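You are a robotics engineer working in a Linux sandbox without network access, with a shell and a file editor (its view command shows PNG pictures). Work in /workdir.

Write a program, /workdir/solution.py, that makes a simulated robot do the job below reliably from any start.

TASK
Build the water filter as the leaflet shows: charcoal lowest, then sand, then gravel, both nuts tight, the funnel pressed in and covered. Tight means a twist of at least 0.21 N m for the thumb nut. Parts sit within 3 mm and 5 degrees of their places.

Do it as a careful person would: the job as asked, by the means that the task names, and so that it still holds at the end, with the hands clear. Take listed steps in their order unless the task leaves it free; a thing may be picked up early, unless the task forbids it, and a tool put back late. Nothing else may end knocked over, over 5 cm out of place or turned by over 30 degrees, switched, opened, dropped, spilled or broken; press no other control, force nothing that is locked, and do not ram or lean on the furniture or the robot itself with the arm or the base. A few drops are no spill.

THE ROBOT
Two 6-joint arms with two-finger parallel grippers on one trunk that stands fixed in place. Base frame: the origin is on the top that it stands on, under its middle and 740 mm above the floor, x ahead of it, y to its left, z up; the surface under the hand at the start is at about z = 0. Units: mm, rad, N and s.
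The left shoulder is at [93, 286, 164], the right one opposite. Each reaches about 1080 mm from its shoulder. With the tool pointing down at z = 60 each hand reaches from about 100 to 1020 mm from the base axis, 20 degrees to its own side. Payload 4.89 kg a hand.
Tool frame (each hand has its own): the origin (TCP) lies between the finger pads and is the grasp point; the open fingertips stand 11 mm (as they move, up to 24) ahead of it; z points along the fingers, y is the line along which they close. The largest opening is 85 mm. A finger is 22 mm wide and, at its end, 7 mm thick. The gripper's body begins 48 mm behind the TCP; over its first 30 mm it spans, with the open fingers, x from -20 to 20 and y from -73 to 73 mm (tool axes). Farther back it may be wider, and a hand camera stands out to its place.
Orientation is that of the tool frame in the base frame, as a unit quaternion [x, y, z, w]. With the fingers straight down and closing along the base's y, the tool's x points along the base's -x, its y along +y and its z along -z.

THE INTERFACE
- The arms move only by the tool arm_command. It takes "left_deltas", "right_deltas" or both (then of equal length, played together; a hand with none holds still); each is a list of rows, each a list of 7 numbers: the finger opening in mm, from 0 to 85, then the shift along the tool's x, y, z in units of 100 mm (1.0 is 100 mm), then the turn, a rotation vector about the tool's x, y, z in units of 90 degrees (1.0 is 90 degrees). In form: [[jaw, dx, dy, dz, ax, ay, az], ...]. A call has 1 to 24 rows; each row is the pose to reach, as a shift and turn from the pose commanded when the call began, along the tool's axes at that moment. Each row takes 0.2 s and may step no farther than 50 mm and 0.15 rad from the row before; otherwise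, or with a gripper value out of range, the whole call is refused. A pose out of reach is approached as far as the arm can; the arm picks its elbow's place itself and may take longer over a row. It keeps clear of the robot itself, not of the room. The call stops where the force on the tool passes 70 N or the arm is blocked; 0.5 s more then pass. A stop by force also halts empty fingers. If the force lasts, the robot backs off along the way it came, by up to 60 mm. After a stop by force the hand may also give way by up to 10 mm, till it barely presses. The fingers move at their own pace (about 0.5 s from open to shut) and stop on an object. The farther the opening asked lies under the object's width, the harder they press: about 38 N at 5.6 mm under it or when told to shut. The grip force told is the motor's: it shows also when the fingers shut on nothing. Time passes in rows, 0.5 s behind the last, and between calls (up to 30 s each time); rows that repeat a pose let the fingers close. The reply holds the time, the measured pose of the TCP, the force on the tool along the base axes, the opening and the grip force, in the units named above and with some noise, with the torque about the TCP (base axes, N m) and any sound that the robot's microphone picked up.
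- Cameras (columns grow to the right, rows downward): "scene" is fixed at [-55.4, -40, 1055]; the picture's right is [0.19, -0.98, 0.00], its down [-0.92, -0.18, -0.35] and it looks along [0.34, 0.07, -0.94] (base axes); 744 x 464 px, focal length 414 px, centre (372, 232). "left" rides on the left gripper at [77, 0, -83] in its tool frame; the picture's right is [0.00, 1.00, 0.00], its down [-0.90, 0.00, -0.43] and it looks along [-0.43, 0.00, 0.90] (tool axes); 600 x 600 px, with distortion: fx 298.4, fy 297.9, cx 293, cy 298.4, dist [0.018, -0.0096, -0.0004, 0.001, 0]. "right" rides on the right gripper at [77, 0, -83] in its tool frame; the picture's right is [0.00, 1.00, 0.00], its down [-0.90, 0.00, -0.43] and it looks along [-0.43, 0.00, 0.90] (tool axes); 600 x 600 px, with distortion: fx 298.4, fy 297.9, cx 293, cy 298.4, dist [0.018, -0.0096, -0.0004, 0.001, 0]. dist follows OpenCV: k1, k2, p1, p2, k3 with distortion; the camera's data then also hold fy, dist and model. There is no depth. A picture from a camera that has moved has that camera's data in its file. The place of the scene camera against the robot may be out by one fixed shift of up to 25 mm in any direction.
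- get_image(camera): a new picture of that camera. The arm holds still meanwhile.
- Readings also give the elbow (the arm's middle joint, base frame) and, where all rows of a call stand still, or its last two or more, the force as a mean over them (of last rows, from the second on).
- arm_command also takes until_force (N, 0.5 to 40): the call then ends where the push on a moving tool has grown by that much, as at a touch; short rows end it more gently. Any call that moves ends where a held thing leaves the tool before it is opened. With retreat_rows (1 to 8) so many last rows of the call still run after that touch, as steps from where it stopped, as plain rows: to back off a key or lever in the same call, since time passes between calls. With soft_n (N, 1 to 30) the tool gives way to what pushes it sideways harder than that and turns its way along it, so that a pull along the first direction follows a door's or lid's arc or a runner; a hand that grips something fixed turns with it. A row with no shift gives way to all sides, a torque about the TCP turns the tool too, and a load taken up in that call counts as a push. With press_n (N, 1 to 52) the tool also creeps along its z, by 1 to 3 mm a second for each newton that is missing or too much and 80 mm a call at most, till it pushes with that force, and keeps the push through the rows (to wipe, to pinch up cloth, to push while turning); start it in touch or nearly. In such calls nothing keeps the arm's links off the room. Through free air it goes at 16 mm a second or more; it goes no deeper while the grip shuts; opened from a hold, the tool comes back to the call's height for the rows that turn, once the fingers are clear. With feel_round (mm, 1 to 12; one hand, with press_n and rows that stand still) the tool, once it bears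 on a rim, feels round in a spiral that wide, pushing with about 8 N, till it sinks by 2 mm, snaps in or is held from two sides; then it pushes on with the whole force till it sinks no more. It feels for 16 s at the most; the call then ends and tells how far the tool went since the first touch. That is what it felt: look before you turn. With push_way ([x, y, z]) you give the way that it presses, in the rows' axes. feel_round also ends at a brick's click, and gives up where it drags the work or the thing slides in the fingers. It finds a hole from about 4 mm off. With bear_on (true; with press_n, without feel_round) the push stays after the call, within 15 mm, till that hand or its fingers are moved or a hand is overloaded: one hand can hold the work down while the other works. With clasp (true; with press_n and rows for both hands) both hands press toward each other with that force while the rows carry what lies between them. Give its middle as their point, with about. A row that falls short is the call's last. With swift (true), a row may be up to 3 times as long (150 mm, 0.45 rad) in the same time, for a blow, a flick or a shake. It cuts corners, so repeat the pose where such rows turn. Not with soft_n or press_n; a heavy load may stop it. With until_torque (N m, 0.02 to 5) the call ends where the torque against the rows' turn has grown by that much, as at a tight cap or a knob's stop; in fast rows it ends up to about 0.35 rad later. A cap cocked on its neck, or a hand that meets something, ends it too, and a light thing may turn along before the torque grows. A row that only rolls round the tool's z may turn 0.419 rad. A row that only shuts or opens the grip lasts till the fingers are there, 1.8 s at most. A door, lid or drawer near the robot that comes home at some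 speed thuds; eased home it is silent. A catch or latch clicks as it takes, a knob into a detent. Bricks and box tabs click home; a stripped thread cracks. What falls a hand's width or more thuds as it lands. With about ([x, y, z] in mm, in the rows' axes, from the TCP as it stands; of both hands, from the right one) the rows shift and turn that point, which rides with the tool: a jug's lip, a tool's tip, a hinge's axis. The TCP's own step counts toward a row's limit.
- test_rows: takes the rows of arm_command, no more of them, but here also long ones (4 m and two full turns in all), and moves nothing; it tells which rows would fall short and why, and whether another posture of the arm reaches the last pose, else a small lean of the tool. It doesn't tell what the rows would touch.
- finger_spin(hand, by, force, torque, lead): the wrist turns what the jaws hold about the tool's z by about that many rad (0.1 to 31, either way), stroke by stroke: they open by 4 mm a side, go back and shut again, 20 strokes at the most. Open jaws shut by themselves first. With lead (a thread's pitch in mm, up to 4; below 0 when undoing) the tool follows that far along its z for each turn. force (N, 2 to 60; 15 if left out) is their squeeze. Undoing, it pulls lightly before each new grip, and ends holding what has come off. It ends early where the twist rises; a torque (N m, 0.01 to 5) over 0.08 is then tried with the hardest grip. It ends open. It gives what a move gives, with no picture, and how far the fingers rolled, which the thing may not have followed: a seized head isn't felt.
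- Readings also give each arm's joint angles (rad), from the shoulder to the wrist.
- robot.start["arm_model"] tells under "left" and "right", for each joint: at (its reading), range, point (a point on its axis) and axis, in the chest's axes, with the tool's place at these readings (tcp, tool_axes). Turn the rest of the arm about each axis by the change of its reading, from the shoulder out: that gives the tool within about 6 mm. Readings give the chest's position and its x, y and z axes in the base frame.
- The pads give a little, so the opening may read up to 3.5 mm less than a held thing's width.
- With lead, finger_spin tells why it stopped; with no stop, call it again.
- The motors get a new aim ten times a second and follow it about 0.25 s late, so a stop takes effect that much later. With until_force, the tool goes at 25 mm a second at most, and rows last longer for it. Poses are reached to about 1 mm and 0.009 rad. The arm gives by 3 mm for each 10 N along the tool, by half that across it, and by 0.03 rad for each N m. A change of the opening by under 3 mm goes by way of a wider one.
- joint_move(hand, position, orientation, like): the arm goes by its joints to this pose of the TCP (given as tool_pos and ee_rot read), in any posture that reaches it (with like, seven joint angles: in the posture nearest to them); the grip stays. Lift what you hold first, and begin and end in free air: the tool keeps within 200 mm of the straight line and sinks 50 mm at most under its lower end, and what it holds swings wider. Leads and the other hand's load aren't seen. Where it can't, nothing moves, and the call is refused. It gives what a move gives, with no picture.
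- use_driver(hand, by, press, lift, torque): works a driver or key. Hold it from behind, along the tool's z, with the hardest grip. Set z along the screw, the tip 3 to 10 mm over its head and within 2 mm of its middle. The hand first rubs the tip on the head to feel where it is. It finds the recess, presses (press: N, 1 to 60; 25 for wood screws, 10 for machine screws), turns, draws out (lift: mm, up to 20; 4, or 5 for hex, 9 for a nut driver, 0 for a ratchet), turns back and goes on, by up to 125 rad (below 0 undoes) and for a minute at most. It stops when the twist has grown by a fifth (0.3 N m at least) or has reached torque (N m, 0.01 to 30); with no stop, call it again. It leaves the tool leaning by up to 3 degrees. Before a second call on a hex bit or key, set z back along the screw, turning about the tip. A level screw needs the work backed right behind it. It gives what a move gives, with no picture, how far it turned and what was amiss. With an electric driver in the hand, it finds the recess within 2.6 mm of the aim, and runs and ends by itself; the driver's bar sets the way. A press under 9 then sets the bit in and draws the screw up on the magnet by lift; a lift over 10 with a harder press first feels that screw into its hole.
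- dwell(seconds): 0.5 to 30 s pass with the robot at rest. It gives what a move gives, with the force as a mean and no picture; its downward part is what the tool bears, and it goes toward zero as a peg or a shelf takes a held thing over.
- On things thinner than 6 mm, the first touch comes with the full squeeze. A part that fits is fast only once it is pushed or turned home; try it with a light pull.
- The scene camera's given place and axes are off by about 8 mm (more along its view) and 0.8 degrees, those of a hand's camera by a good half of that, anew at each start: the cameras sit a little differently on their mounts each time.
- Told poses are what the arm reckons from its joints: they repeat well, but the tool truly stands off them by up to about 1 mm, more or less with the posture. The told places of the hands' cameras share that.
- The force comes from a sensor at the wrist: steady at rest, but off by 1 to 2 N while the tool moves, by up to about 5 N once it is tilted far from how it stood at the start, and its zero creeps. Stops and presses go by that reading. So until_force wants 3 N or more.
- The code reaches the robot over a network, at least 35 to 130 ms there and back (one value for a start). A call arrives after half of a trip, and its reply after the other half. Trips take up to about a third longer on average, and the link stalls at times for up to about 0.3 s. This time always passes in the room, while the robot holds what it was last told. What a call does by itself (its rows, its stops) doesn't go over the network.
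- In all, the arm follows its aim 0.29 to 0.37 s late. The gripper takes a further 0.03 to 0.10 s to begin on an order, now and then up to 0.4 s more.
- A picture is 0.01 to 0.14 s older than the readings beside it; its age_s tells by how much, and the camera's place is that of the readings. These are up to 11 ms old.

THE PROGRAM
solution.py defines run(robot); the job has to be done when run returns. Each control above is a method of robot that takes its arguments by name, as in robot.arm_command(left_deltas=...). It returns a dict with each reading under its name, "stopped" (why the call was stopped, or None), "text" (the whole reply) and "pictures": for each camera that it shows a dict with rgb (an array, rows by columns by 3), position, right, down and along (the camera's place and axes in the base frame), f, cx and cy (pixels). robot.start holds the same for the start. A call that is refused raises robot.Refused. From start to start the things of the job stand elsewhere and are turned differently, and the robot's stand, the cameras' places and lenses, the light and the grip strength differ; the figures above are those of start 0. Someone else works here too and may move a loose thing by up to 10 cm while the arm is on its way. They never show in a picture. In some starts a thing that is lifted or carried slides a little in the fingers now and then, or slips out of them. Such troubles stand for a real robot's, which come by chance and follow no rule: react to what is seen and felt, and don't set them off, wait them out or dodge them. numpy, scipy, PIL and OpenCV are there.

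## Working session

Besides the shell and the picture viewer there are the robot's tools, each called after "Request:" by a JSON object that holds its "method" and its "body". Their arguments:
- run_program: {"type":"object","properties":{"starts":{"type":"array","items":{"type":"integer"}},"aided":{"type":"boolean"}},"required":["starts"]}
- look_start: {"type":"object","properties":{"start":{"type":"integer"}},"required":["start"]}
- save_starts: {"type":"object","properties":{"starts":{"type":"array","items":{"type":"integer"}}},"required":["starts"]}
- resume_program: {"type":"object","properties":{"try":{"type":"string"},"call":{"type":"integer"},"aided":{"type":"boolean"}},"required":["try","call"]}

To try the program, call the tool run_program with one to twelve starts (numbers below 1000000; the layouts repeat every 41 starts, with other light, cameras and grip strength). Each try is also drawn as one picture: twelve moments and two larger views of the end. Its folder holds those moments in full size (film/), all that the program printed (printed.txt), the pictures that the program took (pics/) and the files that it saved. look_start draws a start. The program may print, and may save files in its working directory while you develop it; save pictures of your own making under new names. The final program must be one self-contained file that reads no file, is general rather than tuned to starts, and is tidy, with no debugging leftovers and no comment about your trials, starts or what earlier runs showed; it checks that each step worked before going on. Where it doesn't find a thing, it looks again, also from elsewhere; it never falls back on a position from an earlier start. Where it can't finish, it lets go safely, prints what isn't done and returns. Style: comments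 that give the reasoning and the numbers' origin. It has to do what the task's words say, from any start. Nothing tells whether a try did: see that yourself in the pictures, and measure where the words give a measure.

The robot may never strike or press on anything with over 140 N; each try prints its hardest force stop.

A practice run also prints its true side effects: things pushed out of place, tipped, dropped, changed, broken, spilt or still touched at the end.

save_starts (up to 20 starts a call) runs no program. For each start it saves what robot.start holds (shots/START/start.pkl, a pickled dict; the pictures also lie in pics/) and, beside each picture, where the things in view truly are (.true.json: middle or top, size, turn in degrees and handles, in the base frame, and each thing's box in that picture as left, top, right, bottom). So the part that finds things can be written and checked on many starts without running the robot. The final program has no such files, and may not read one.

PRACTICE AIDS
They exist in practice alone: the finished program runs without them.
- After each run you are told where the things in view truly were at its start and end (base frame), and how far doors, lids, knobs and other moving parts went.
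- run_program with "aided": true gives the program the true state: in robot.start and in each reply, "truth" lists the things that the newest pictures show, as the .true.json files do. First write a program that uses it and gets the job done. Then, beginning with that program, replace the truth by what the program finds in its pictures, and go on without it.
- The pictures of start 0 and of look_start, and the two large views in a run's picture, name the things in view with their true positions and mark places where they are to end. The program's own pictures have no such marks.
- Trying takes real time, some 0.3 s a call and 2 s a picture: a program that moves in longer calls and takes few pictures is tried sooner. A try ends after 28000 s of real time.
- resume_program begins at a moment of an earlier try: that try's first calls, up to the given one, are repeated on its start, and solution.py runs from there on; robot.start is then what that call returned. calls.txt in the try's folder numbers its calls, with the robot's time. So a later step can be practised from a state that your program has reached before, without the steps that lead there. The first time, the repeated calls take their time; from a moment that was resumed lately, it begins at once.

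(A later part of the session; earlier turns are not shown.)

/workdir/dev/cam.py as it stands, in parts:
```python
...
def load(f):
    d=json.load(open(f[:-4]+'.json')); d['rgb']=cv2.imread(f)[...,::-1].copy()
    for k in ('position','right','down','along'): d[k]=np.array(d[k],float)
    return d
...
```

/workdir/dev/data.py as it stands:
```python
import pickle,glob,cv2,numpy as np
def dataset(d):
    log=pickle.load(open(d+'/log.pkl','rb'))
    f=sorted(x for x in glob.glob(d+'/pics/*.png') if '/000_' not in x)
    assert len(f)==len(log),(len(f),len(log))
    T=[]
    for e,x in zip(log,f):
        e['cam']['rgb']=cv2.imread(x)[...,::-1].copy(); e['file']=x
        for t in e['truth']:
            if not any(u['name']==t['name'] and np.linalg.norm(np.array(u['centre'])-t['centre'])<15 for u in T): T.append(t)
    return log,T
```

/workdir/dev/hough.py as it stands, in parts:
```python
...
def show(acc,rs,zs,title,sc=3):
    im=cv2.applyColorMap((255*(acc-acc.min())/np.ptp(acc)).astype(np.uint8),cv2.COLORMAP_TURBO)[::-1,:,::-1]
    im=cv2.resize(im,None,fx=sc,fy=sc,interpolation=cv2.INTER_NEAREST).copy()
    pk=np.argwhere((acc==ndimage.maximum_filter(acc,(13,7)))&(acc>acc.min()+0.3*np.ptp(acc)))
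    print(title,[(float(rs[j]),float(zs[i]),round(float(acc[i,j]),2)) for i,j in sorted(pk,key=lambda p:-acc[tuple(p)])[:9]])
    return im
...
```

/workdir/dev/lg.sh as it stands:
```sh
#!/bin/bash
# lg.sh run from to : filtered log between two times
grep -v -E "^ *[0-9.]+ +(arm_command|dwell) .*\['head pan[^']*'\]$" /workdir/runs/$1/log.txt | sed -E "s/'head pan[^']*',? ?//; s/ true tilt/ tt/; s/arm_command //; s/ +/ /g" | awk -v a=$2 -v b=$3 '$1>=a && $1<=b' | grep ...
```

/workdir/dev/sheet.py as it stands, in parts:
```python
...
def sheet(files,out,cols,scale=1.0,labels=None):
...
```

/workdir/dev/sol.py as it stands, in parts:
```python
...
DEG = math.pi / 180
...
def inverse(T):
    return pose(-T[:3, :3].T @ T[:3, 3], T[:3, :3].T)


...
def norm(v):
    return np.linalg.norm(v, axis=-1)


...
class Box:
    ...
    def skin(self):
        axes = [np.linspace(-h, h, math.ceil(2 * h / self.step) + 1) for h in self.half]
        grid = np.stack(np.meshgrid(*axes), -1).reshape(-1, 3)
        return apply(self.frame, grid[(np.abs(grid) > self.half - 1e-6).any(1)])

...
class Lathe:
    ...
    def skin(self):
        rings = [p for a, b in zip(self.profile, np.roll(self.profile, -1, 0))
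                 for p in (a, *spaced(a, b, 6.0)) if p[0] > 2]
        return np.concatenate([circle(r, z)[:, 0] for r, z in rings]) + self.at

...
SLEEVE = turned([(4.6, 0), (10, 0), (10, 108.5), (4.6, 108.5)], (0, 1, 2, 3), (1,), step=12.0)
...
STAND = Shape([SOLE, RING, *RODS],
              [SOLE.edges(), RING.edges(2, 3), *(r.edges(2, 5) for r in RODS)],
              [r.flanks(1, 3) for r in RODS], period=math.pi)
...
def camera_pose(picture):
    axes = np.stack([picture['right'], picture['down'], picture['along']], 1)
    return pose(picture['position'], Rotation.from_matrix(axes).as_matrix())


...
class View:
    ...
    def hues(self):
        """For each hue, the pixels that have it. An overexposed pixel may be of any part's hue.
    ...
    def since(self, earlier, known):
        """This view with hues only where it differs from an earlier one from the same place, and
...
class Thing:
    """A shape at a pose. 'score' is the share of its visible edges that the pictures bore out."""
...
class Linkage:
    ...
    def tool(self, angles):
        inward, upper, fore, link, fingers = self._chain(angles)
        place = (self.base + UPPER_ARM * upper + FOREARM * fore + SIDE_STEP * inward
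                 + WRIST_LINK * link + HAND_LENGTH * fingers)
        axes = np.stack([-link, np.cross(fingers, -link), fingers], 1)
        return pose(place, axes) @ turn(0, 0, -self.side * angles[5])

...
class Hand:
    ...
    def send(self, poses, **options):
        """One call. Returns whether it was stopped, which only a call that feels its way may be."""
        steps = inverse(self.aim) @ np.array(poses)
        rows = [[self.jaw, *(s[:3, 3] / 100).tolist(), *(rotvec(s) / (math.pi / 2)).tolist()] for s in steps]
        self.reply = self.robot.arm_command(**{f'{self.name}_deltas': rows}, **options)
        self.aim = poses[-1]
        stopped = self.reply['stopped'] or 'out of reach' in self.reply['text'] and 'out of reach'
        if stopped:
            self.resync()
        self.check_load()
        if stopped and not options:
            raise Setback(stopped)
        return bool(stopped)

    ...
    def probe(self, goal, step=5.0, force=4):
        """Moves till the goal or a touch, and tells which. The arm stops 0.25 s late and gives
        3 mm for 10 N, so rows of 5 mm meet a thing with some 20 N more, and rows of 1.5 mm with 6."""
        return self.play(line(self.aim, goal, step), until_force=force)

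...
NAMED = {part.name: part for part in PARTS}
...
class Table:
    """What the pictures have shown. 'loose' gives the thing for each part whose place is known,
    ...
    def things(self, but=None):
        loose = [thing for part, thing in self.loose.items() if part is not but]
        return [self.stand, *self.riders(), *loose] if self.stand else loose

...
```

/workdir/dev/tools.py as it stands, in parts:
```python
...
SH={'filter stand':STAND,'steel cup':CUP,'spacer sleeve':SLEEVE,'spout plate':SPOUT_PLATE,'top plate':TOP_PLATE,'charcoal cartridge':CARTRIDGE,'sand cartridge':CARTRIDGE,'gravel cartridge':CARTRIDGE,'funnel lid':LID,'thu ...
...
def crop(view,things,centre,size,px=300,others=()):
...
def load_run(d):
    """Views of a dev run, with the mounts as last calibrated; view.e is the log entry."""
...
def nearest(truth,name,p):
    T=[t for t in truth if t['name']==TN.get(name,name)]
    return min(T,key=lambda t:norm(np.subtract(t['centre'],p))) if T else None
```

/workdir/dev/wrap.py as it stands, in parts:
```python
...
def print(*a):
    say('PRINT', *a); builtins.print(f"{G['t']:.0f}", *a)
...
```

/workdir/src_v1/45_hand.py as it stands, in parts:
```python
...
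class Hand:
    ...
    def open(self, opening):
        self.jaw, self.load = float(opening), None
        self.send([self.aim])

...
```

```bash
cd /workdir/dev; cat sheet.py | head -30; cat > t12.py <<'E'
"""t12.py run first_pic: change masks of a re-survey"""
from tools import *
log,V=load_run(sys.argv[1]); i=int(sys.argv[2]); ims=[]; lab=[]
e=V[i].e; tb=Table(); tb.stand=Thing(STAND,e['stand']); tb.seated=[NAMED[n] for n in e['seated']]; tb.loose={NAMED[n]:Thing(NAMED[n].shape,P) for n,P in e['loose'].items()}
for k in range(i,i+12):
    v=V[k]
    for f in range(12):
        if v.lens is V[f].lens and np.allclose(v.tool,V[f].tool,0,(0.05,0.05,0.05,3)):
            n=v.since(V[f],tb.things()); im=v.rgb.copy(); ch=n.hues.any(0)&n.clear
            im[ch]=im[ch]*0.5+(128,0,128); ims.append(im.clip(0,255).astype(np.uint8)); lab.append(f'{k} vs {f}')
sheet(ims,'/workdir/view/show.png',4,0.65,lab)
E
grep -n "survey:" ../runs/014_start23/log.txt | head; python3 t12.py 014_start23 53
```

```text
import sys
from PIL import Image, ImageDraw
def sheet(files,out,cols,scale=1.0,labels=None):
    ims=[Image.open(f).convert('RGB') if isinstance(f,str) else Image.fromarray(f) for f in files]
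    w=max(i.width for i in ims);h=max(i.height for i in ims)
    w=int(w*scale);h=int(h*scale)
    rows=(len(ims)+cols-1)//cols
    S=Image.new('RGB',(w*cols,h*rows))
    for k,i in enumerate(ims):
        i=i.resize((int(i.width*scale),int(i.height*scale)),Image.LANCZOS)
        d=ImageDraw.Draw(i); d.text((3,3),str(labels[k] if labels else (files[k][-32:] if isinstance(files[k],str) else k)),fill=(255,255,0))
        S.paste(i,((k%cols)*w,(k//cols)*h))
    S.save(out)
if __name__=='__main__':
    sheet(sys.argv[4:],sys.argv[1],int(sys.argv[2]),float(sys.argv[3]))
1:  11.9 survey:cup pic 0
141: 498.9 survey:second sleeve pic 40
153: 624.5 survey:second sleeve pic 53
167: 768.4 survey:second sleeve pic 68
175: 876.1 survey:second sleeve pic 80
183: 974.6 survey:second sleeve pic 92
196:1100.4 survey:second sleeve pic 105
205:1194.4 survey:second sleeve pic 117
217:1352.3 survey:second sleeve pic 131
```

View /workdir/view/show.png

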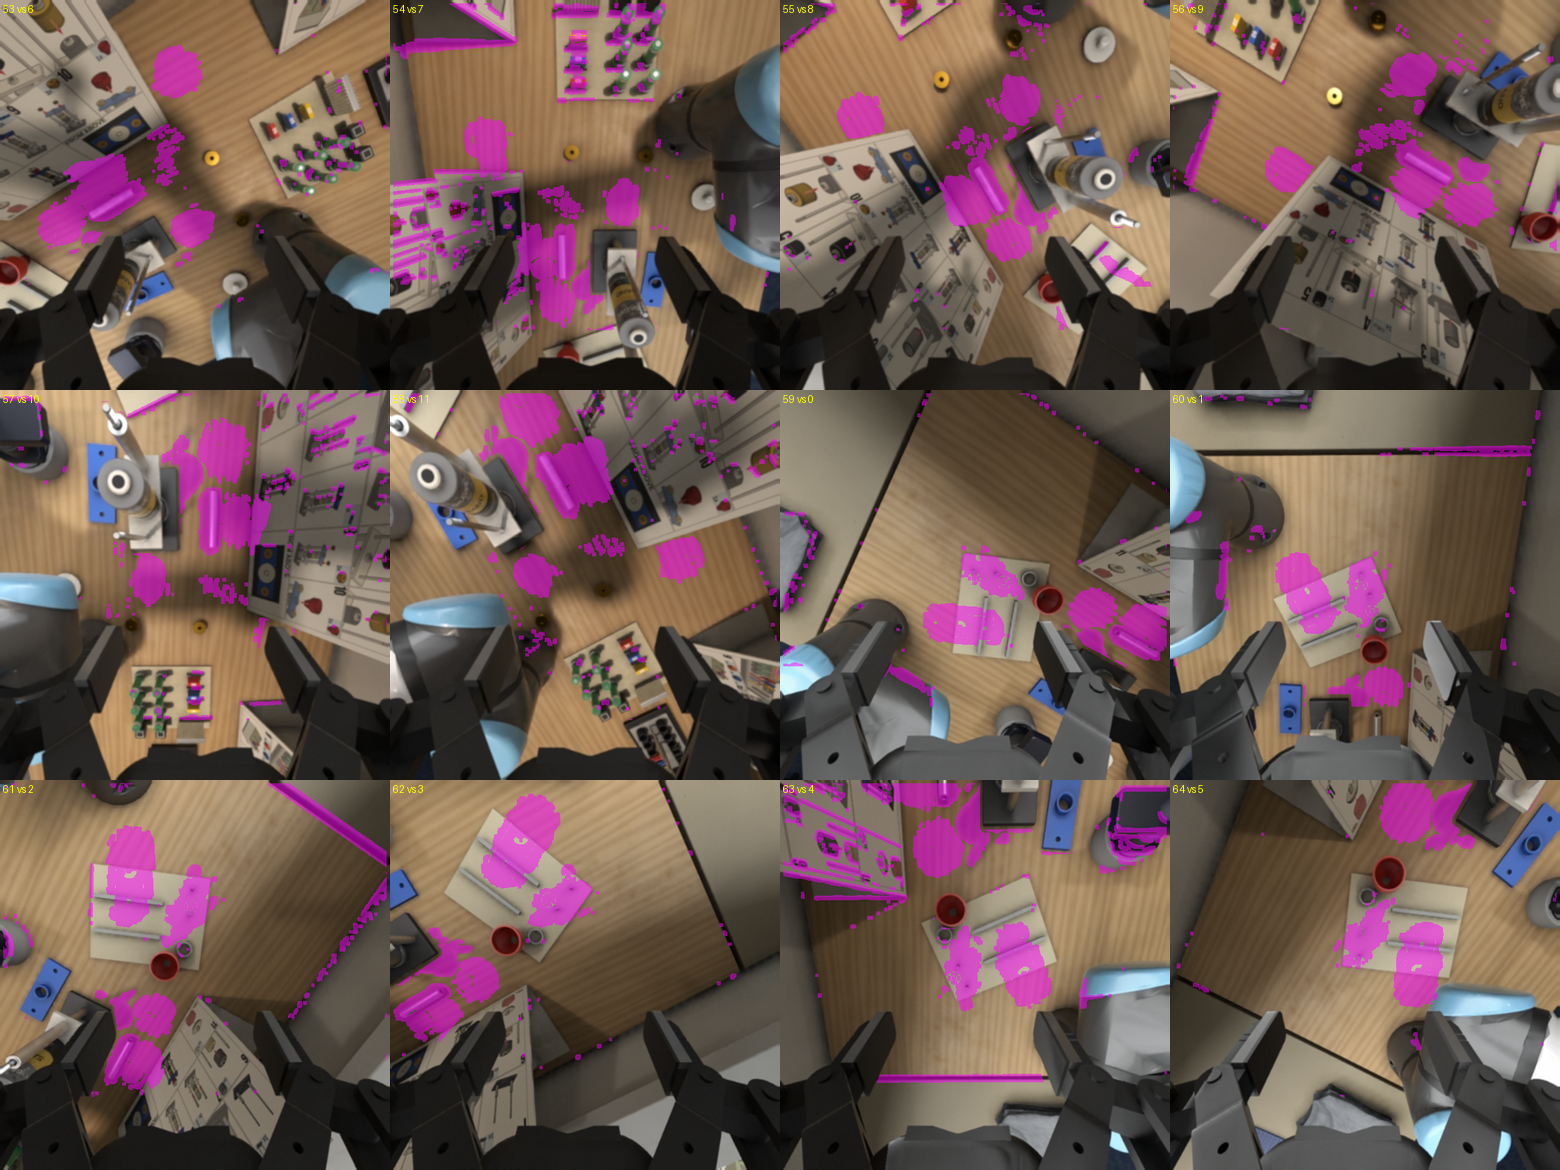

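```bash
cd /workdir/dev; cat > t13.py <<'E'
from tools import *
ims=[];lab=[]
for run,idx,p in (('014_start23',(53,54,55,57,58,59,61,62),None),('014_start23',(59,60,61,63),(206,215,12)),('014_start23',(52,),None),('014_start3',None,None)):
    log,V=load_run(run)
    if idx is None:
        i0=[i for i,e in enumerate(log) if e['tag']=='survey:first sleeve'][0]; idx=range(i0,len(log))
    for i in idx:
        v=V[i]; T=[t for t in v.e['truth'] if t['name']=='spacer sleeve' and t['tilt']>45]
        c=p or (T[0]['centre'] if T else None)
        if c is None or len(ims)>=20: continue
        ims.append(crop(v,[],c,190,px=280)); lab.append(f'{run[-2:]} {i} {c}')
sheet(ims,'/workdir/view/show.png',5,1.0,lab)
E
python3 t13.py
```

```text
(no output)
```

View /workdir/view/show.png

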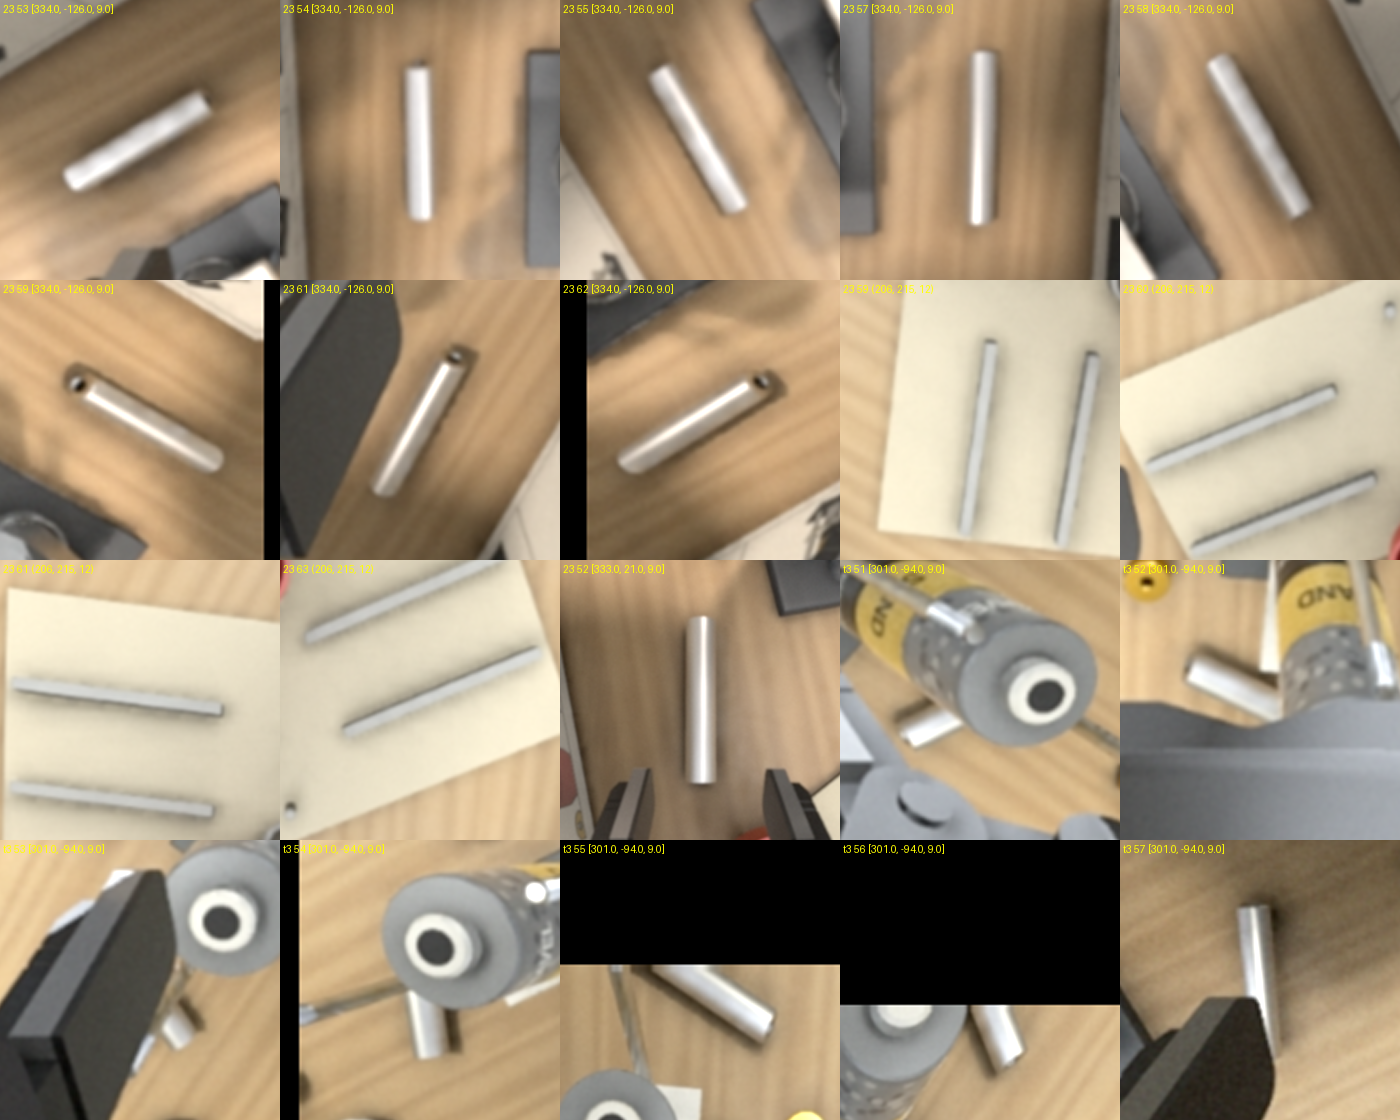

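```bash
cd /workdir; for s in 0 2 3 7 18 21 23 25 28 34; do awk -v s=$s '/insert:/{split($0,a,"insert:"); sub(/ pic.*/,"",a[2]); part=a[2]} /feel_round/{print s, part; print prev; print $0} {prev=$0}' runs/014_start$s/log.txt; done | sed -E "s/'head pan[^']*',? ?//; s/'hardest press[^']*',? ?//; s/arm_command //; s/ +/ /g; s/the (left|right) tool went since the first touch//; s/'stopped in row [0-9]+ \((left|right) hand\): //; s/until_force/uf/; s/'press_n': 8, //" | cut -c1-170 | paste - - - | cut -c1-300
```

```text
0 spout plate	 210.7 {'uf': 4} [359.3, -70.0, 254.9] F [2.0, -0.6, 0.0] w 24.1 [TOUCH']	 219.1 {'feel_round': 4} [360.6, -70.9, 175.1] F [0.2, -0.1, -0.7] w 24.1 [': [1.2, -0.9, -79.3]']
0 first sleeve	 393.2 {'uf': 4} [411.4, -60.0, 324.5] F [-0.2, -0.8, -1.5] w 19.9 [TOUCH']	 405.8 {'feel_round': 4} [411.1, -60.4, 245.3] F [4.7, -3.7, 0.1] w 19.9 []
0 top plate	 510.7 {'uf': 4} [358.1, -68.6, 253.1] F [0.7, -0.2, -1.8] w 31.8 [TOUCH']	 515.5 {'feel_round': 4} [358.0, -68.7, 227.9] F [-0.8, -0.6, 0.4] w 31.8 [': [0.2, 0.2, -7.9]', it sank and bears again, or is held from two sides']
0 first nut	 550.4 {'uf': 4} [412.6, -60.2, 251.2] F [-0.6, -0.6, 0.3] w 29.7 [TOUCH']	 556.1 {'feel_round': 4} [415.4, -60.9, 239.6] F [0.3, 0.1, -0.1] w 29.0 [': [2.6, -0.7, -11.5]', it sank and bears again, or is held from two sides']
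0 second nut	 761.9 {'uf': 4} [303.0, -79.9, 250.6] F [0.1, 0.0, 0.9] w 30.1 [TOUCH']	 766.3 {'feel_round': 4} [304.5, -78.3, 240.1] F [0.6, 0.2, 1.3] w 30.1 [': [1.8, 1.5, -10.5]', it sank and bears again, or is held from two sides']
2 spout plate	 214.7 {'uf': 4} [322.8, 16.7, 252.0] F [0.0, -0.3, -0.5] w 24.0 [TOUCH']	 224.8 {'feel_round': 4} [324.1, 17.3, 172.2] F [0.6, -0.3, -0.7] w 24.0 [': [1.3, 0.8, -78.4]']
2 top plate	 551.5 {'uf': 4} [324.1, 18.5, 248.3] F [2.1, -0.6, -0.7] w 31.9 [TOUCH']	 571.6 {'feel_round': 4} [326.7, 18.9, 228.9] F [-1.4, -0.6, 7.2] w 31.9 [': [3.1, -0.4, -1.0]']
2 first nut	 634.4 {'uf': 4} [326.2, 75.1, 252.6] F [0.1, 0.2, -0.1] w 29.3 [TOUCH']	 642.7 {'feel_round': 4} [326.9, 77.8, 241.9] F [2.7, 7.5, 1.1] w 28.8 [': [0.2, 2.4, -1.2]', it sank and bears again, or is held from two sides']
2 funnel	1263.1 {'uf': 4} [325.8, 22.5, 259.7] F [1.3, 0.8, 0.1] w 58.1 [TOUCH']	1265.5 {'feel_round': 4} [325.6, 22.2, 252.4] F [1.2, 0.6, 1.1] w 58.1 [': [0.1, 0.0, -0.8]', 'heard: snap', it sank and bears again, or is held from two sides']
3 spout plate	 406.4 {'uf': 5} [331.1, 79.8, 120.3] F [0.8, -1.1, 0.3] w 23.6 [TOUCH']	 413.0 {'feel_round': 4} [332.5, 77.7, 114.8] F [1.1, 0.8, 1.1] w 23.6 [': [1.6, -1.9, -3.2]', it sank and bears again, or is held from two sides']
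3 first sleeve	 621.2 {'uf': 12} [336.0, 134.4, 234.1] F [-0.1, 4.2, -1.8] w 18.2 [TOUCH']	 629.9 {'feel_round': 4} [336.6, 142.5, 175.8] F [-0.5, 1.4, 1.0] w 18.2 [': [0.6, 8.3, -58.6]']
7 first nut	 720.2 {'uf': 4} [331.4, -89.7, 250.9] F [0.1, 0.1, 1.3] w 29.6 [TOUCH']	 725.2 {'feel_round': 4} [334.2, -89.5, 239.7] F [0.3, 0.2, 1.7] w 29.2 [': [2.8, 0.1, -11.1]', it sank and bears again, or is held from two sides']
7 second nut	1020.6 {'uf': 4} [358.9, -197.8, 248.3] F [1.7, -0.5, -0.4] w 28.8 [TOUCH']	1038.9 {'feel_round': 4} [358.5, -203.7, 238.9] F [-5.1, 0.2, 9.2] w 28.8 [': [-0.4, -5.8, -1.0]', ]
18 first sleeve	 387.1 {'uf': 4} [448.1, 16.1, 326.4] F [0.3, 0.0, 1.8] w 18.5 [TOUCH']	 399.0 {'feel_round': 4} [450.5, 19.3, 246.6] F [0.1, -0.2, 0.8] w 18.5 [': [2.6, 3.1, -79.9]']
18 second sleeve	 459.7 {'uf': 4} [350.0, -40.1, 324.6] F [0.2, 0.1, 1.7] w 19.6 [TOUCH']	 471.1 {'feel_round': 4} [349.9, -36.1, 244.4] F [-1.1, 0.4, 0.4] w 19.6 [': [0.0, 4.0, -80.1]']
18 top plate	 513.6 {'uf': 4} [405.6, -6.2, 254.3] F [-0.3, 0.4, -0.9] w 32.8 [TOUCH']	 532.5 {'feel_round': 4} [403.8, -3.4, 228.3] F [3.7, -0.8, 6.5] w 32.8 [': [-1.5, 3.3, -0.5]']
18 second nut	 766.6 {'uf': 4} [355.9, -29.5, 249.9] F [0.3, 0.3, 0.7] w 29.7 [TOUCH']	 771.1 {'feel_round': 4} [355.9, -32.4, 238.8] F [0.2, 0.5, 1.4] w 29.1 [': [0.2, -2.7, -11.1]', it sank and bears again, or is held from two sides']
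18 funnel	1104.5 {'uf': 4} [405.1, -2.2, 267.1] F [-0.1, 0.7, 0.4] w 58.8 [TOUCH']	1109.2 {'feel_round': 4} [403.3, -2.0, 257.2] F [-0.2, 0.5, 0.3] w 58.5 [': [-1.8, 0.2, -9.8]', 'heard: snap', it sank and bears again, or is held from two sides']
21 first sleeve	 421.3 {'uf': 4} [313.6, 124.8, 325.4] F [-0.4, 0.3, 0.9] w 19.6 [TOUCH']	 437.6 {'feel_round': 4} [315.5, 121.5, 245.5] F [-1.0, 0.1, -0.2] w 18.4 [': [1.7, -3.3, -79.8]']
21 top plate	 542.2 {'uf': 4} [311.8, 64.8, 252.6] F [-0.2, -0.2, -0.2] w 32.0 [TOUCH']	 547.8 {'feel_round': 4} [313.1, 65.1, 227.8] F [-0.6, -0.1, 0.1] w 32.0 [': [1.2, 0.4, -23.6]', it sank and bears again, or is held from two sides']
21 first nut	 791.1 {'uf': 4} [314.8, 122.2, 250.9] F [1.1, -0.9, 1.6] w 30.0 [TOUCH']	 794.6 {'feel_round': 4} [314.9, 124.2, 239.6] F [0.3, -0.1, 2.5] w 30.0 [': [0.2, 1.2, -9.9]', it sank and bears again, or is held from two sides']
21 funnel	1203.5 {'uf': 4} [314.4, 66.9, 261.2] F [-1.5, -0.9, 2.1] w 57.2 [TOUCH']	1207.0 {'feel_round': 4} [313.2, 66.0, 253.1] F [-1.0, 0.1, 1.8] w 57.2 [': [-0.6, -0.6, -7.9]', 'heard: snap', it sank and bears again, or is held from two sides']
23 second sleeve	 475.1 {'uf': 12} [211.2, -161.6, 243.9] F [-1.0, -6.0, 0.5] w 18.4 [TOUCH']	 483.8 {'feel_round': 4} [209.6, -172.4, 181.8] F [-2.1, -4.0, 1.1] w 18.4 [': [-1.5, -11.3, -61.9]']
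25 first sleeve	 573.7 {'uf': 5} [373.0, -17.6, 195.3] F [5.1, 4.2, -1.7] w 19.9 [TOUCH']	 591.6 {'feel_round': 4} [376.3, -23.2, 189.6] F [4.6, 3.4, 5.6] w 18.5 [': [3.3, -5.7, -0.9]']
25 first nut	1703.4 {'uf': 4} [376.3, -22.5, 249.2] F [0.1, 0.6, -0.8] w 28.8 [TOUCH']	1706.4 {'feel_round': 4} [377.1, -22.3, 239.7] F [-0.2, -0.5, 0.9] w 29.3 [': [1.2, 0.2, -9.4]', it sank and bears again, or is held from two sides']
25 second nut	1984.6 {'uf': 4} [265.9, -32.5, 249.6] F [0.1, -0.5, -1.1] w 30.0 [TOUCH']	1991.2 {'feel_round': 4} [267.3, -31.7, 239.4] F [-0.9, -1.2, -1.0] w 29.3 [': [0.2, 0.5, -0.6]', it sank and bears again, or is held from two sides']
25 lid	2366.5 {'uf': 4} [318.9, -26.7, 292.1] F [-0.4, -1.0, 0.6] w 15.6 [TOUCH']	2384.4 {'feel_round': 4} [320.3, -19.0, 287.3] F [-2.6, -6.5, 7.0] w 15.6 [': [1.2, 7.3, 0.2]', ]
34 top plate	 489.9 {'uf': 4} [345.8, -39.6, 251.6] F [0.2, -0.3, 0.0] w 32.6 [TOUCH']	 509.5 {'feel_round': 4} [344.7, -36.8, 228.7] F [1.2, -12.5, 8.7] w 32.6 [': [-1.0, 2.7, 0.2]']
34 first nut	 561.1 {'uf': 4} [349.9, 15.5, 250.4] F [-0.5, -0.2, 0.9] w 29.9 [TOUCH']	 565.3 {'feel_round': 4} [352.0, 17.0, 239.5] F [0.0, -0.2, 0.6] w 29.9 [': [2.1, 1.5, -10.9]', it sank and bears again, or is held from two sides']
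34 second nut	 785.8 {'uf': 4} [337.0, -94.5, 250.6] F [0.4, 0.0, 0.8] w 29.9 [TOUCH']	 791.1 {'feel_round': 4} [339.9, -95.2, 239.6] F [0.3, -0.2, 1.0] w 29.9 [': [3.0, -0.6, -11.1]', it sank and bears again, or is held from two sides']
34 funnel	 987.6 {'uf': 4} [345.4, -41.2, 261.9] F [0.1, 0.5, 0.8] w 58.1 [TOUCH']	 990.7 {'feel_round': 4} [345.4, -39.5, 253.1] F [0.0, 0.4, 0.8] w 58.1 [': [0.1, 1.9, -8.4]', 'heard: snap', it sank and bears again, or is held from two sides']
```

```bash
cd /workdir; dev/lg.sh 014_start3 590 795 200; dev/lg.sh 014_start23 455 500 200
```

```text
 593.0 shut 18.2 40.4 [396.5 318.9 107.5] F [-0.2 0. 1.4]
 595.2 insert:first sleeve pic 49
 595.2 route 354 to [336.4 131.6 354.3] cpu 0.2
 607.6 load first sleeve 0.50 at [336.5 137.2 300.6] tilt 1.7 | err [-0.5 0.2 -1.4] tt 2 moved [1.5 1. 3.3] [0.1 1.5 0. ]
 607.6 slid? first sleeve 0.39 at [338.7 144.4 305.7] tilt 7.6 | err [1.7 7.4 3.7] tt 2 moved [ 8.4 1.6 -2.9] [-1.9 5.5 -0.1]
 607.6 stand 0.62 at [331.6 79.4 111.6] tilt 0.0 | err [-0.4 1.4 0.6] tt 0 dyaw -0.3
 611.6 load first sleeve 0.46 at [336.6 135. 282.9] tilt 1.1 | err [-0.4 -1. -4.1] tt 1 moved [-1.6 0.2 2.5] [-0.3 0.3 0. ]
 611.6 slid? first sleeve 0.63 at [333. 103.8 287. ] tilt 32.0 | err [ -4. -32.2 0. ] tt 1 moved [-29.5 -0.8 -11.5] [ 1. -32.6 -0.2]
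 611.6 stand 0.50 at [331.6 79.2 111.6] tilt 0.0 | err [-0.4 1.2 0.6] tt 0 dyaw -0.3
 621.2 {'until_force': 12} [336.0, 134.4, 234.1] F [-0.1, 4.2, -1.8] w 18.2 ['stopped in row 22 (left hand): TOUCH']
 629.9 {'press_n': 8, 'feel_round': 4} [336.6, 142.5, 175.8] F [-0.5, 1.4, 1.0] w 18.2 ['the left tool went since the first touch: [0.6, 8.3, -58.6]']
 632.0 PRINT first sleeve: nothing bears it in its seat
 632.0 set_down:first sleeve pic 51
 632.0 route 402 to [307.9 -97.5 162.1] cpu 0.2
 648.5 survey:first sleeve pic 51
 722.4 stand 0.69 at [331.6 78.8 111.6] tilt 0.1 | err [-0.4 0.8 0.6] tt 0 dyaw -0.2
 722.4 stock cpu 10 stand 0.69 at [331.6 78.8 111.5] tilt 0.0 | err [-0.4 0.8 0.5] tt 0 dyaw -0.2
 722.4 first sleeve 0.56 at [301. -91.3 11.2] tilt 91.9 | err [0. 2.7 2.2] tt 90
 722.4 grasp:first sleeve pic 63
 722.4 grip right w 20 spin 90 lean 45 tool lean 47 risk 0.0 prospect 25.5 cpu 6.4
 752.2 hover first sleeve 0.34 at [295.2 -83.8 11.2] tilt 91.9 | err [-5.8 10.2 2.2] tt 90 moved [ 6.1 3.9 -6.2] [ 1.8 -0.1 1.7]
 752.2 grip right w 20 spin 90 lean 45 tool lean 47 risk 0.0 prospect 25.5 cpu 7.2
 766.0 hover first sleeve 0.36 at [296.6 -83.8 11.2] tilt 91.9 | err [-4.4 10.2 2.2] tt 90 moved [-0.7 0.8 0.9] [-0.2 0. -0.2]
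 774.8 shut 18.2 40.0 [311.4 -92.9 26.8] F [ 1.7 -0.4 3.1]
 776.9 insert:first sleeve pic 65
 776.9 route 287 to [326.9 145.8 287. ] cpu 0.4
 788.8 load first sleeve 0.39 at [331.9 135.7 295.3] tilt 3.7 | err [-5.1 3.7 0.3] tt 2 moved [-8.4 2.1 3.9] [ 0.3 -3.8 0. ]
 788.8 slid? first sleeve 0.47 at [336.2 130.6 294.7] tilt 3.1 | err [-0.8 -1.4 -0.3] tt 2 moved [ 4.3 -0. 5.2] [-0. 6.7 0. ]
 788.8 stand 0.56 at [330.6 78.4 111.4] tilt 0.1 | err [-1.4 0.4 0.4] tt 0 dyaw 0.3
 788.8 route 496 to [347.3 148.7 297.3] cpu 0.1
 790.8 PRINT first sleeve: out of reach
 790.8 set_down:first sleeve pic 66
 790.8 route 523 to [294.6 -89.2 96.3] cpu 0.1
 792.0 PRINT first sleeve: out of reach
 792.0 set_down:first sleeve pic 66
 792.0 route 523 to [294.6 -89.2 96.3] cpu 0.1
 793.4 PRINT first sleeve: out of reach
 793.4 set_down:first sleeve pic 66
 793.4 route 522 to [294.6 -89.2 96.3] cpu 0.1
 794.8 PRINT first sleeve: out of reach
 794.8 set_down:first sleeve pic 66
 794.8 route 523 to [294.6 -89.2 96.3] cpu 0.1
 462.8 load second sleeve 0.46 at [ 211.7 -164.8 304.3] tilt 1.9 | err [ -1.3 24.2 -14.7] tt 22 moved [-0.1 0.7 0.7] [-0.7 -1.9 0. ]
 462.8 slid? second sleeve 0.49 at [ 211.8 -165.2 305.7] tilt 1.6 | err [ -1.2 23.8 -13.3] tt 22 moved [ 1.2 -0.1 -0.9] [0. 0.3 0. ]
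 462.8 stand 0.47 at [ 210.6 -107.8 111.3] tilt 0.1 | err [-1.4 1.2 0.3] tt 0 dyaw 0.0
 466.6 load second sleeve 0.46 at [ 210.2 -161. 286.3] tilt 1.2 | err [ -1.8 25. -12.7] tt 24 moved [ 0.5 0.6 -2.4] [-1.1 -1.1 0. ]
 466.6 slid? second sleeve 0.50 at [ 210.3 -140.1 297.2] tilt 24.0 | err [-1.7 45.9 -1.8] tt 24 moved [ -8.9 0. -21.7] [ 0.5 -23.1 -0. ]
 466.6 stand 0.51 at [ 210.9 -107.5 111.4] tilt 0.2 | err [-1.1 1.5 0.4] tt 0 dyaw -0.5
 475.1 {'until_force': 12} [211.2, -161.6, 243.9] F [-1.0, -6.0, 0.5] w 18.4 ['stopped in row 20 (left hand): TOUCH']
 483.8 {'press_n': 8, 'feel_round': 4} [209.6, -172.4, 181.8] F [-2.1, -4.0, 1.1] w 18.4 ['the left tool went since the first touch: [-1.5, -11.3, -61.9]']
 485.8 PRINT second sleeve: nothing bears it in its seat
 485.8 set_down:second sleeve pic 40
 485.8 route 370 to [331.5 13.2 160.4] cpu 0.1
 498.9 survey:second sleeve pic 40
```

```bash
cd /workdir/dev; cat > t14.py <<'E'
"""true place of held parts against the nominal grip, in tool axes"""
from tools import *
np.set_printoptions(precision=1,suppress=True,linewidth=200)
for d in sorted(glob.glob('/workdir/runs/'+sys.argv[1]+'*')):
    log=pickle.load(open(d+'/log.pkl','rb')); out=[]; nominal=None
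    for i,e in enumerate(log):
        if e['load'] is None: nominal=None; continue
        if nominal is None: nominal=e['load']
        name=e['tag'].split(':')[1]; tool=camera_pose(e['cam'])@inverse(e['told']); th=Thing(NAMED[name].shape,tool@nominal)
        t=nearest(e['truth'],name,th.middle)
        if not t: out.append(f'{i}{name[-6:]}:none'); continue
        err=(t['centre']-th.middle)@tool[:3,:3]
        if norm(err)>2.6 or abs(t['tilt']-th.tilt/DEG)>2.5: out.append(f"{i} {name} {err} tt {t['tilt']:.0f}/{th.tilt/DEG:.0f}")
    print(d[-7:],sum(e['load'] is not None for e in log),'; '.join(out))
E
python3 t14.py 014; python3 t14.py 013
```

```text
_start0 28 34 first sleeve [2.  0.9 1.7] tt 0/0; 53 funnel [1.8 1.5 4. ] tt 1/0; 54 funnel [1.9 1.9 4. ] tt 1/1; 59 lid [-0.3  0.4 -2.9] tt 1/1; 60 lid [-1.2  0.  -2.6] tt 6/6; 62 lid [-0.8 -0.1 -3. ] tt 0/0; 63 lid [-1.  -0.2 -2.8] tt 1/1
start16 2 
start18 30 38 second sleeve [ 1.2 -2.3  0.4] tt 0/0; 41 top plate [ 1.1 -2.3 -1.2] tt 1/1; 42 top plate [ 1.9 -2.3 -0.5] tt 1/1; 50 second nut [ 2.9 -1.4 -0.6] tt 2/1; 66 funnel [ 1.4 -0.7  4.9] tt 3/0; 67 funnel [ 1.3 -0.7  4.1] tt 1/3; 68 funnel [ 0.9 -0.1  4.1] tt 1/3
_start2 32 45 first nut [-2.6  1.6  2.5] tt 0/0; 46 first nut [-3.   0.6  3.3] tt 2/2; 49 second nut [-3.1  1.  -0.2] tt 0/0; 66 funnel [-2.1  1.7 -0.5] tt 0/0; 67 funnel [-2.7  1.  -0.6] tt 0/0; 70 lid [-2.   1.3 -3.1] tt 0/0; 71 lid [-1.8  1.7 -2.9] tt 1/1
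start21 30 13 cup [3.2 1.  0.2] tt 0/0; 14 cup [ 3.2  0.8 -0.1] tt 1/1; 35 first sleeve [-0.9 -1.2 -2.3] tt 0/0; 46 first nut [2.9 0.1 0.2] tt 2/0; 50 first nut [ 2.3  0.7 -1. ] tt 1/0; 58 first nut [ 2.9  0.2 -0.3] tt 1/0; 59 first nut [ 2.8  1.  -0.3] tt 2/2; 70 lid [ 2.5  0.1 -1.6] tt 0/0; 71 lid [ 2.3  0.2 -2. ] tt 1/1
start23 15 38 second sleeve [ 3.2 -0.8  2.2] tt 22/23; 39 second sleeve [ 3.  -0.5  2.9] tt 24/25
start25 27 162 top plate [ 2.2  0.  -2.7] tt 0/0; 163 top plate [ 1.5  0.1 -2.6] tt 1/1; 182 lid [-0.   0.1 -3. ] tt 0/0; 198 lid [-1.   0.2 -2.5] tt 2/2
start28 5 
_start3 14 32 spout plate [ 1.9 -0.2  2. ] tt 0/0; 33 spout plate [2.2 0.1 2.1] tt 1/1; 49 first sleeve [1.7 1.6 2. ] tt 2/1; 50 first sleeve [1.9 1.6 2.1] tt 1/1; 65 first sleeve [-4.3  0.5  8.5] tt 2/0
start34 25 38 second sleeve [-0.6 -0.9 -2.5] tt 0/0; 58 lid [-1.  -0.1 -2.8] tt 0/0; 59 lid [-1.2 -0.7 -2.6] tt 1/1
start35 0 
_start7 23 67 top plate [-2.4 -0.3 -2. ] tt 0/0
_start0 18 51 first sleeve [ 0.9  0.5 -4.9] tt 0/0; 52 first sleeve [ 0.2  0.  -4.7] tt 1/0; 57 second sleeve [ 0.7  0.3 -3.9] tt 0/0; 58 second sleeve [ 0.8  0.3 -4. ] tt 1/0
_start2 12 17 cup [ 2.5 -0.5 -2.3] tt 1/0; 18 cup [ 3.1 -0.4 -2.9] tt 0/1
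start22 28 55 sand [ 1.4 -0.3 -2.6] tt 0/0; 56 sand [ 1.7  0.1 -3.2] tt 0/0; 59 gravel [ 2.6 -0.1 -2.5] tt 0/0; 60 gravel [ 2.2  0.2 -3.1] tt 0/0; 63 first sleeve [ 4.5 -0.5 -3.7] tt 2/0; 64 first sleeve [ 4.6 -0.6 -3.9] tt 1/1; 68 second sleeve [ 2.4 -0.1 -1.8] tt 2/0; 69 second sleeve [ 2.1 -0.2 -1.6] tt 1/1; 72 top plate [0.8 0.5 3.7] tt 0/0; 73 top plate [1.1 0.8 3.7] tt 0/0; 80 second nut [ 2.6  0.1 -3.4] tt 1/0; 81 second nut [ 2.6  0.5 -3.3] tt 0/1; 88 lid [ 1.2  0.3 -2.9] tt 0/0; 89 lid [ 1.2  0.1 -3.5] tt 1/1
```

```bash
cd /workdir/dev; cat > t15.py <<'E'
from tools import *
ims=[];lab=[]
for run,idx in (('014_start3',(49,50,65)),('014_start23',(37,)),('014_start0',(34,)),('014_start18',(38,)),('014_start21',(35,)),('014_start34',(38,))):
    log,V=load_run(run)
    for i in idx:
        v=V[i]; j=i
        while log[j-1]['load'] is not None: j-=1
        t=Thing(SLEEVE,v.tool@log[j]['load'])
        ims.append(crop(v,[t],t.middle+(0,0,8),110,px=390)); lab.append(f'{run[-2:]} {i}')
sheet(ims,'/workdir/view/show.png',4,1.0,lab)
E
python3 t15.py
```

```text
(no output)
```

View /workdir/view/show.png

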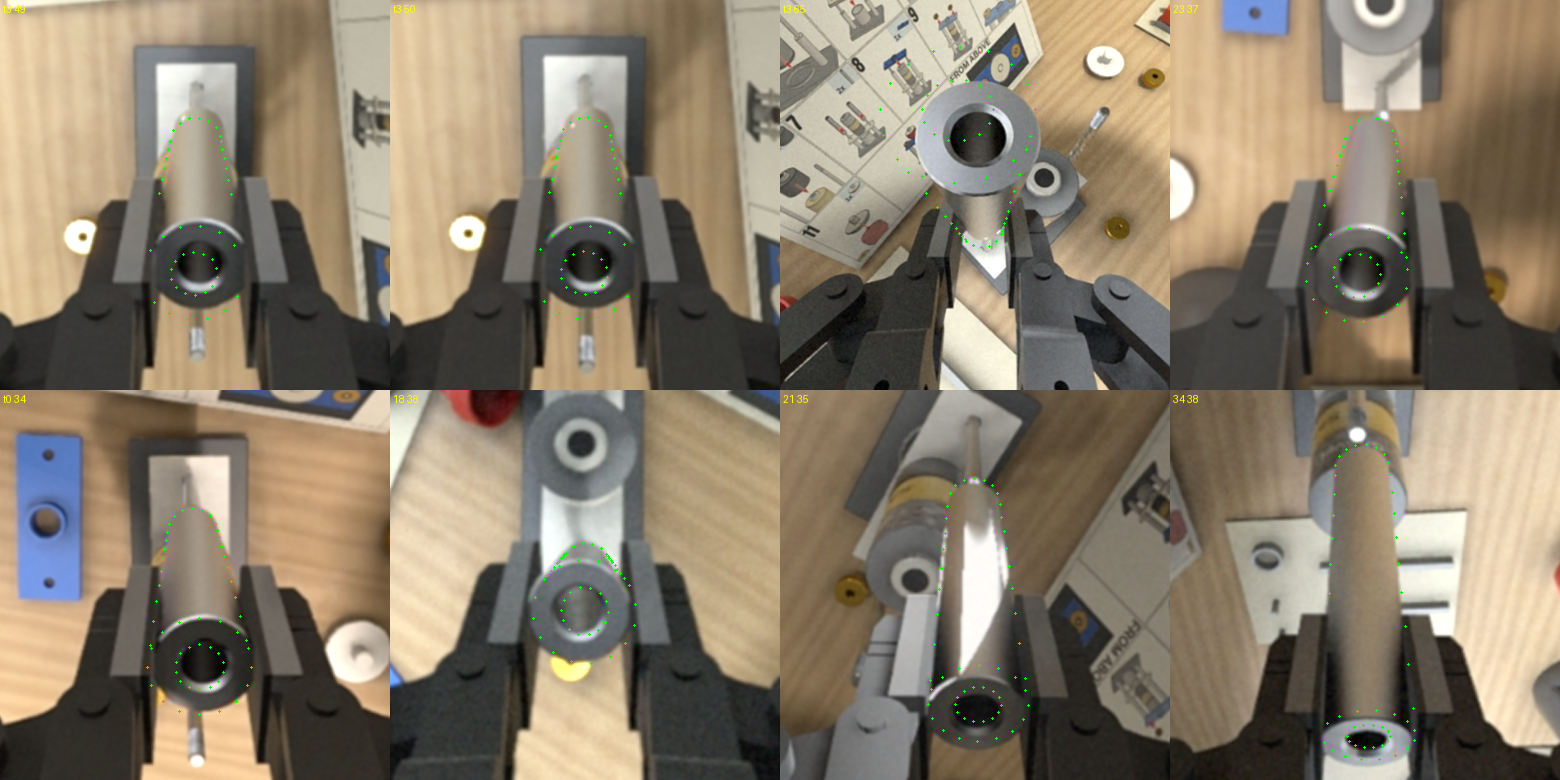

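```bash
cd /workdir/dev; python3 - <<'E'
from tools import *
import collections
S=collections.defaultdict(collections.Counter)
for d in glob.glob('/workdir/runs/014*'):
    for e in pickle.load(open(d+'/log.pkl','rb')):
        for t in e['truth']: S[t['name']][tuple(t['size'])]+=1
for n,c in S.items():
    if n in SH: print(n,c.most_common(2),(SH[n].skin.max(0)-SH[n].skin.min(0)).round(1))
print(t)
E
grep -h "shut" ../runs/014_start*/log.txt | awk '{printf "%d ", $3+0.5}' | tr ' ' '\n' | sort -n | uniq -c | tr '\n' ' '; grep -h -A1 "grasp:.*sleeve" ../runs/014_start{0,2,18,21,34,7,25}/log.txt | grep grip | cut -c1-120 | head -14
```

```text
filter stand [((160.0, 100.0, 223.0), 1232)] [160. 100. 223.]
steel cup [((54.0, 54.0, 52.0), 1232)] [53.9 54.  52. ]
spacer sleeve [((20.0, 20.0, 108.0), 2464)] [ 20.   20.  108.5]
spout plate [((144.0, 54.0, 24.0), 1232)] [144.   54.   23.6]
top plate [((144.0, 54.0, 19.0), 1232)] [144.   54.   18.3]
charcoal cartridge [((52.0, 52.0, 43.0), 1232)] [52.  51.9 42.8]
sand cartridge [((52.0, 52.0, 43.0), 1232)] [52.  51.9 42.8]
gravel cartridge [((52.0, 52.0, 43.0), 1232)] [52.  51.9 42.8]
funnel lid [((59.0, 59.0, 27.0), 1232)] [58.9 59.  27. ]
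thumb nut [((30.0, 30.0, 15.0), 2418)] [30. 30. 15.]
funnel [((58.0, 58.0, 52.0), 1232)] [58.  57.9 52. ]
{'name': 'folded grey t-shirt', 'centre': [217.0, 895.0, 31.0], 'size': [189.0, 229.0, 21.0], 'yaw': -89.0, 'tilt': 0, 'foot_top_z': [18.0, 43.0]}
      1 3       1 8       2 9       9 16       2 18       5 19      12 20      11 24      11 29      17 30       4 32       3 33      16 51      15 52      10 53      10 54       2 57       5 58       1 59  344.2    grip left w 20 spin 0 lean 15 tool lean 15 risk 3.2 prospect 25.7 cpu 12.8
 416.6    grip left w 20 spin 15 lean 15 tool lean 15 risk 0.4 prospect 25.7 cpu 14.8
 364.1    grip right w 20 spin -45 lean 15 tool lean 15 risk 4.0 prospect 26 cpu 14.4
 426.8    grip left w 20 spin 45 lean 0 tool lean 0 risk 0.4 prospect 26 cpu 0.7
 324.7    grip left w 20 spin -105 lean 15 tool lean 15 risk 0.2 prospect 25.7 cpu 11.4
 410.1    grip left w 20 spin 15 lean 30 tool lean 30 risk 3.4 prospect 26 cpu 15.1
 380.5    grip left w 20 spin 90 lean 0 tool lean 0 risk 0.0 prospect 26 cpu 0.7
 448.9    grip left w 20 spin -135 lean 15 tool lean 15 risk 0.6 prospect 25.7 cpu 14.5
 347.5    grip right w 20 spin 75 lean 0 tool lean 0 risk 0.4 prospect 26 cpu 0.7
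 388.1    grip right w 20 spin 165 lean 15 tool lean 15 risk 2.0 prospect 26 cpu 15.0
 549.0    grip right w 20 spin 45 lean 0 tool lean 0 risk 1.7 prospect 26 cpu 0.7
 592.6    grip right w 20 spin 0 lean 30 tool lean 30 risk 4.0 prospect 26 cpu 14.2
 536.6    grip right w 20 spin 60 lean 0 tool lean 0 risk 0.0 prospect 26 cpu 0.7
 673.4    grip left w 20 spin 150 lean 30 tool lean 60 risk 8.1 prospect 26 cpu 9.9
```

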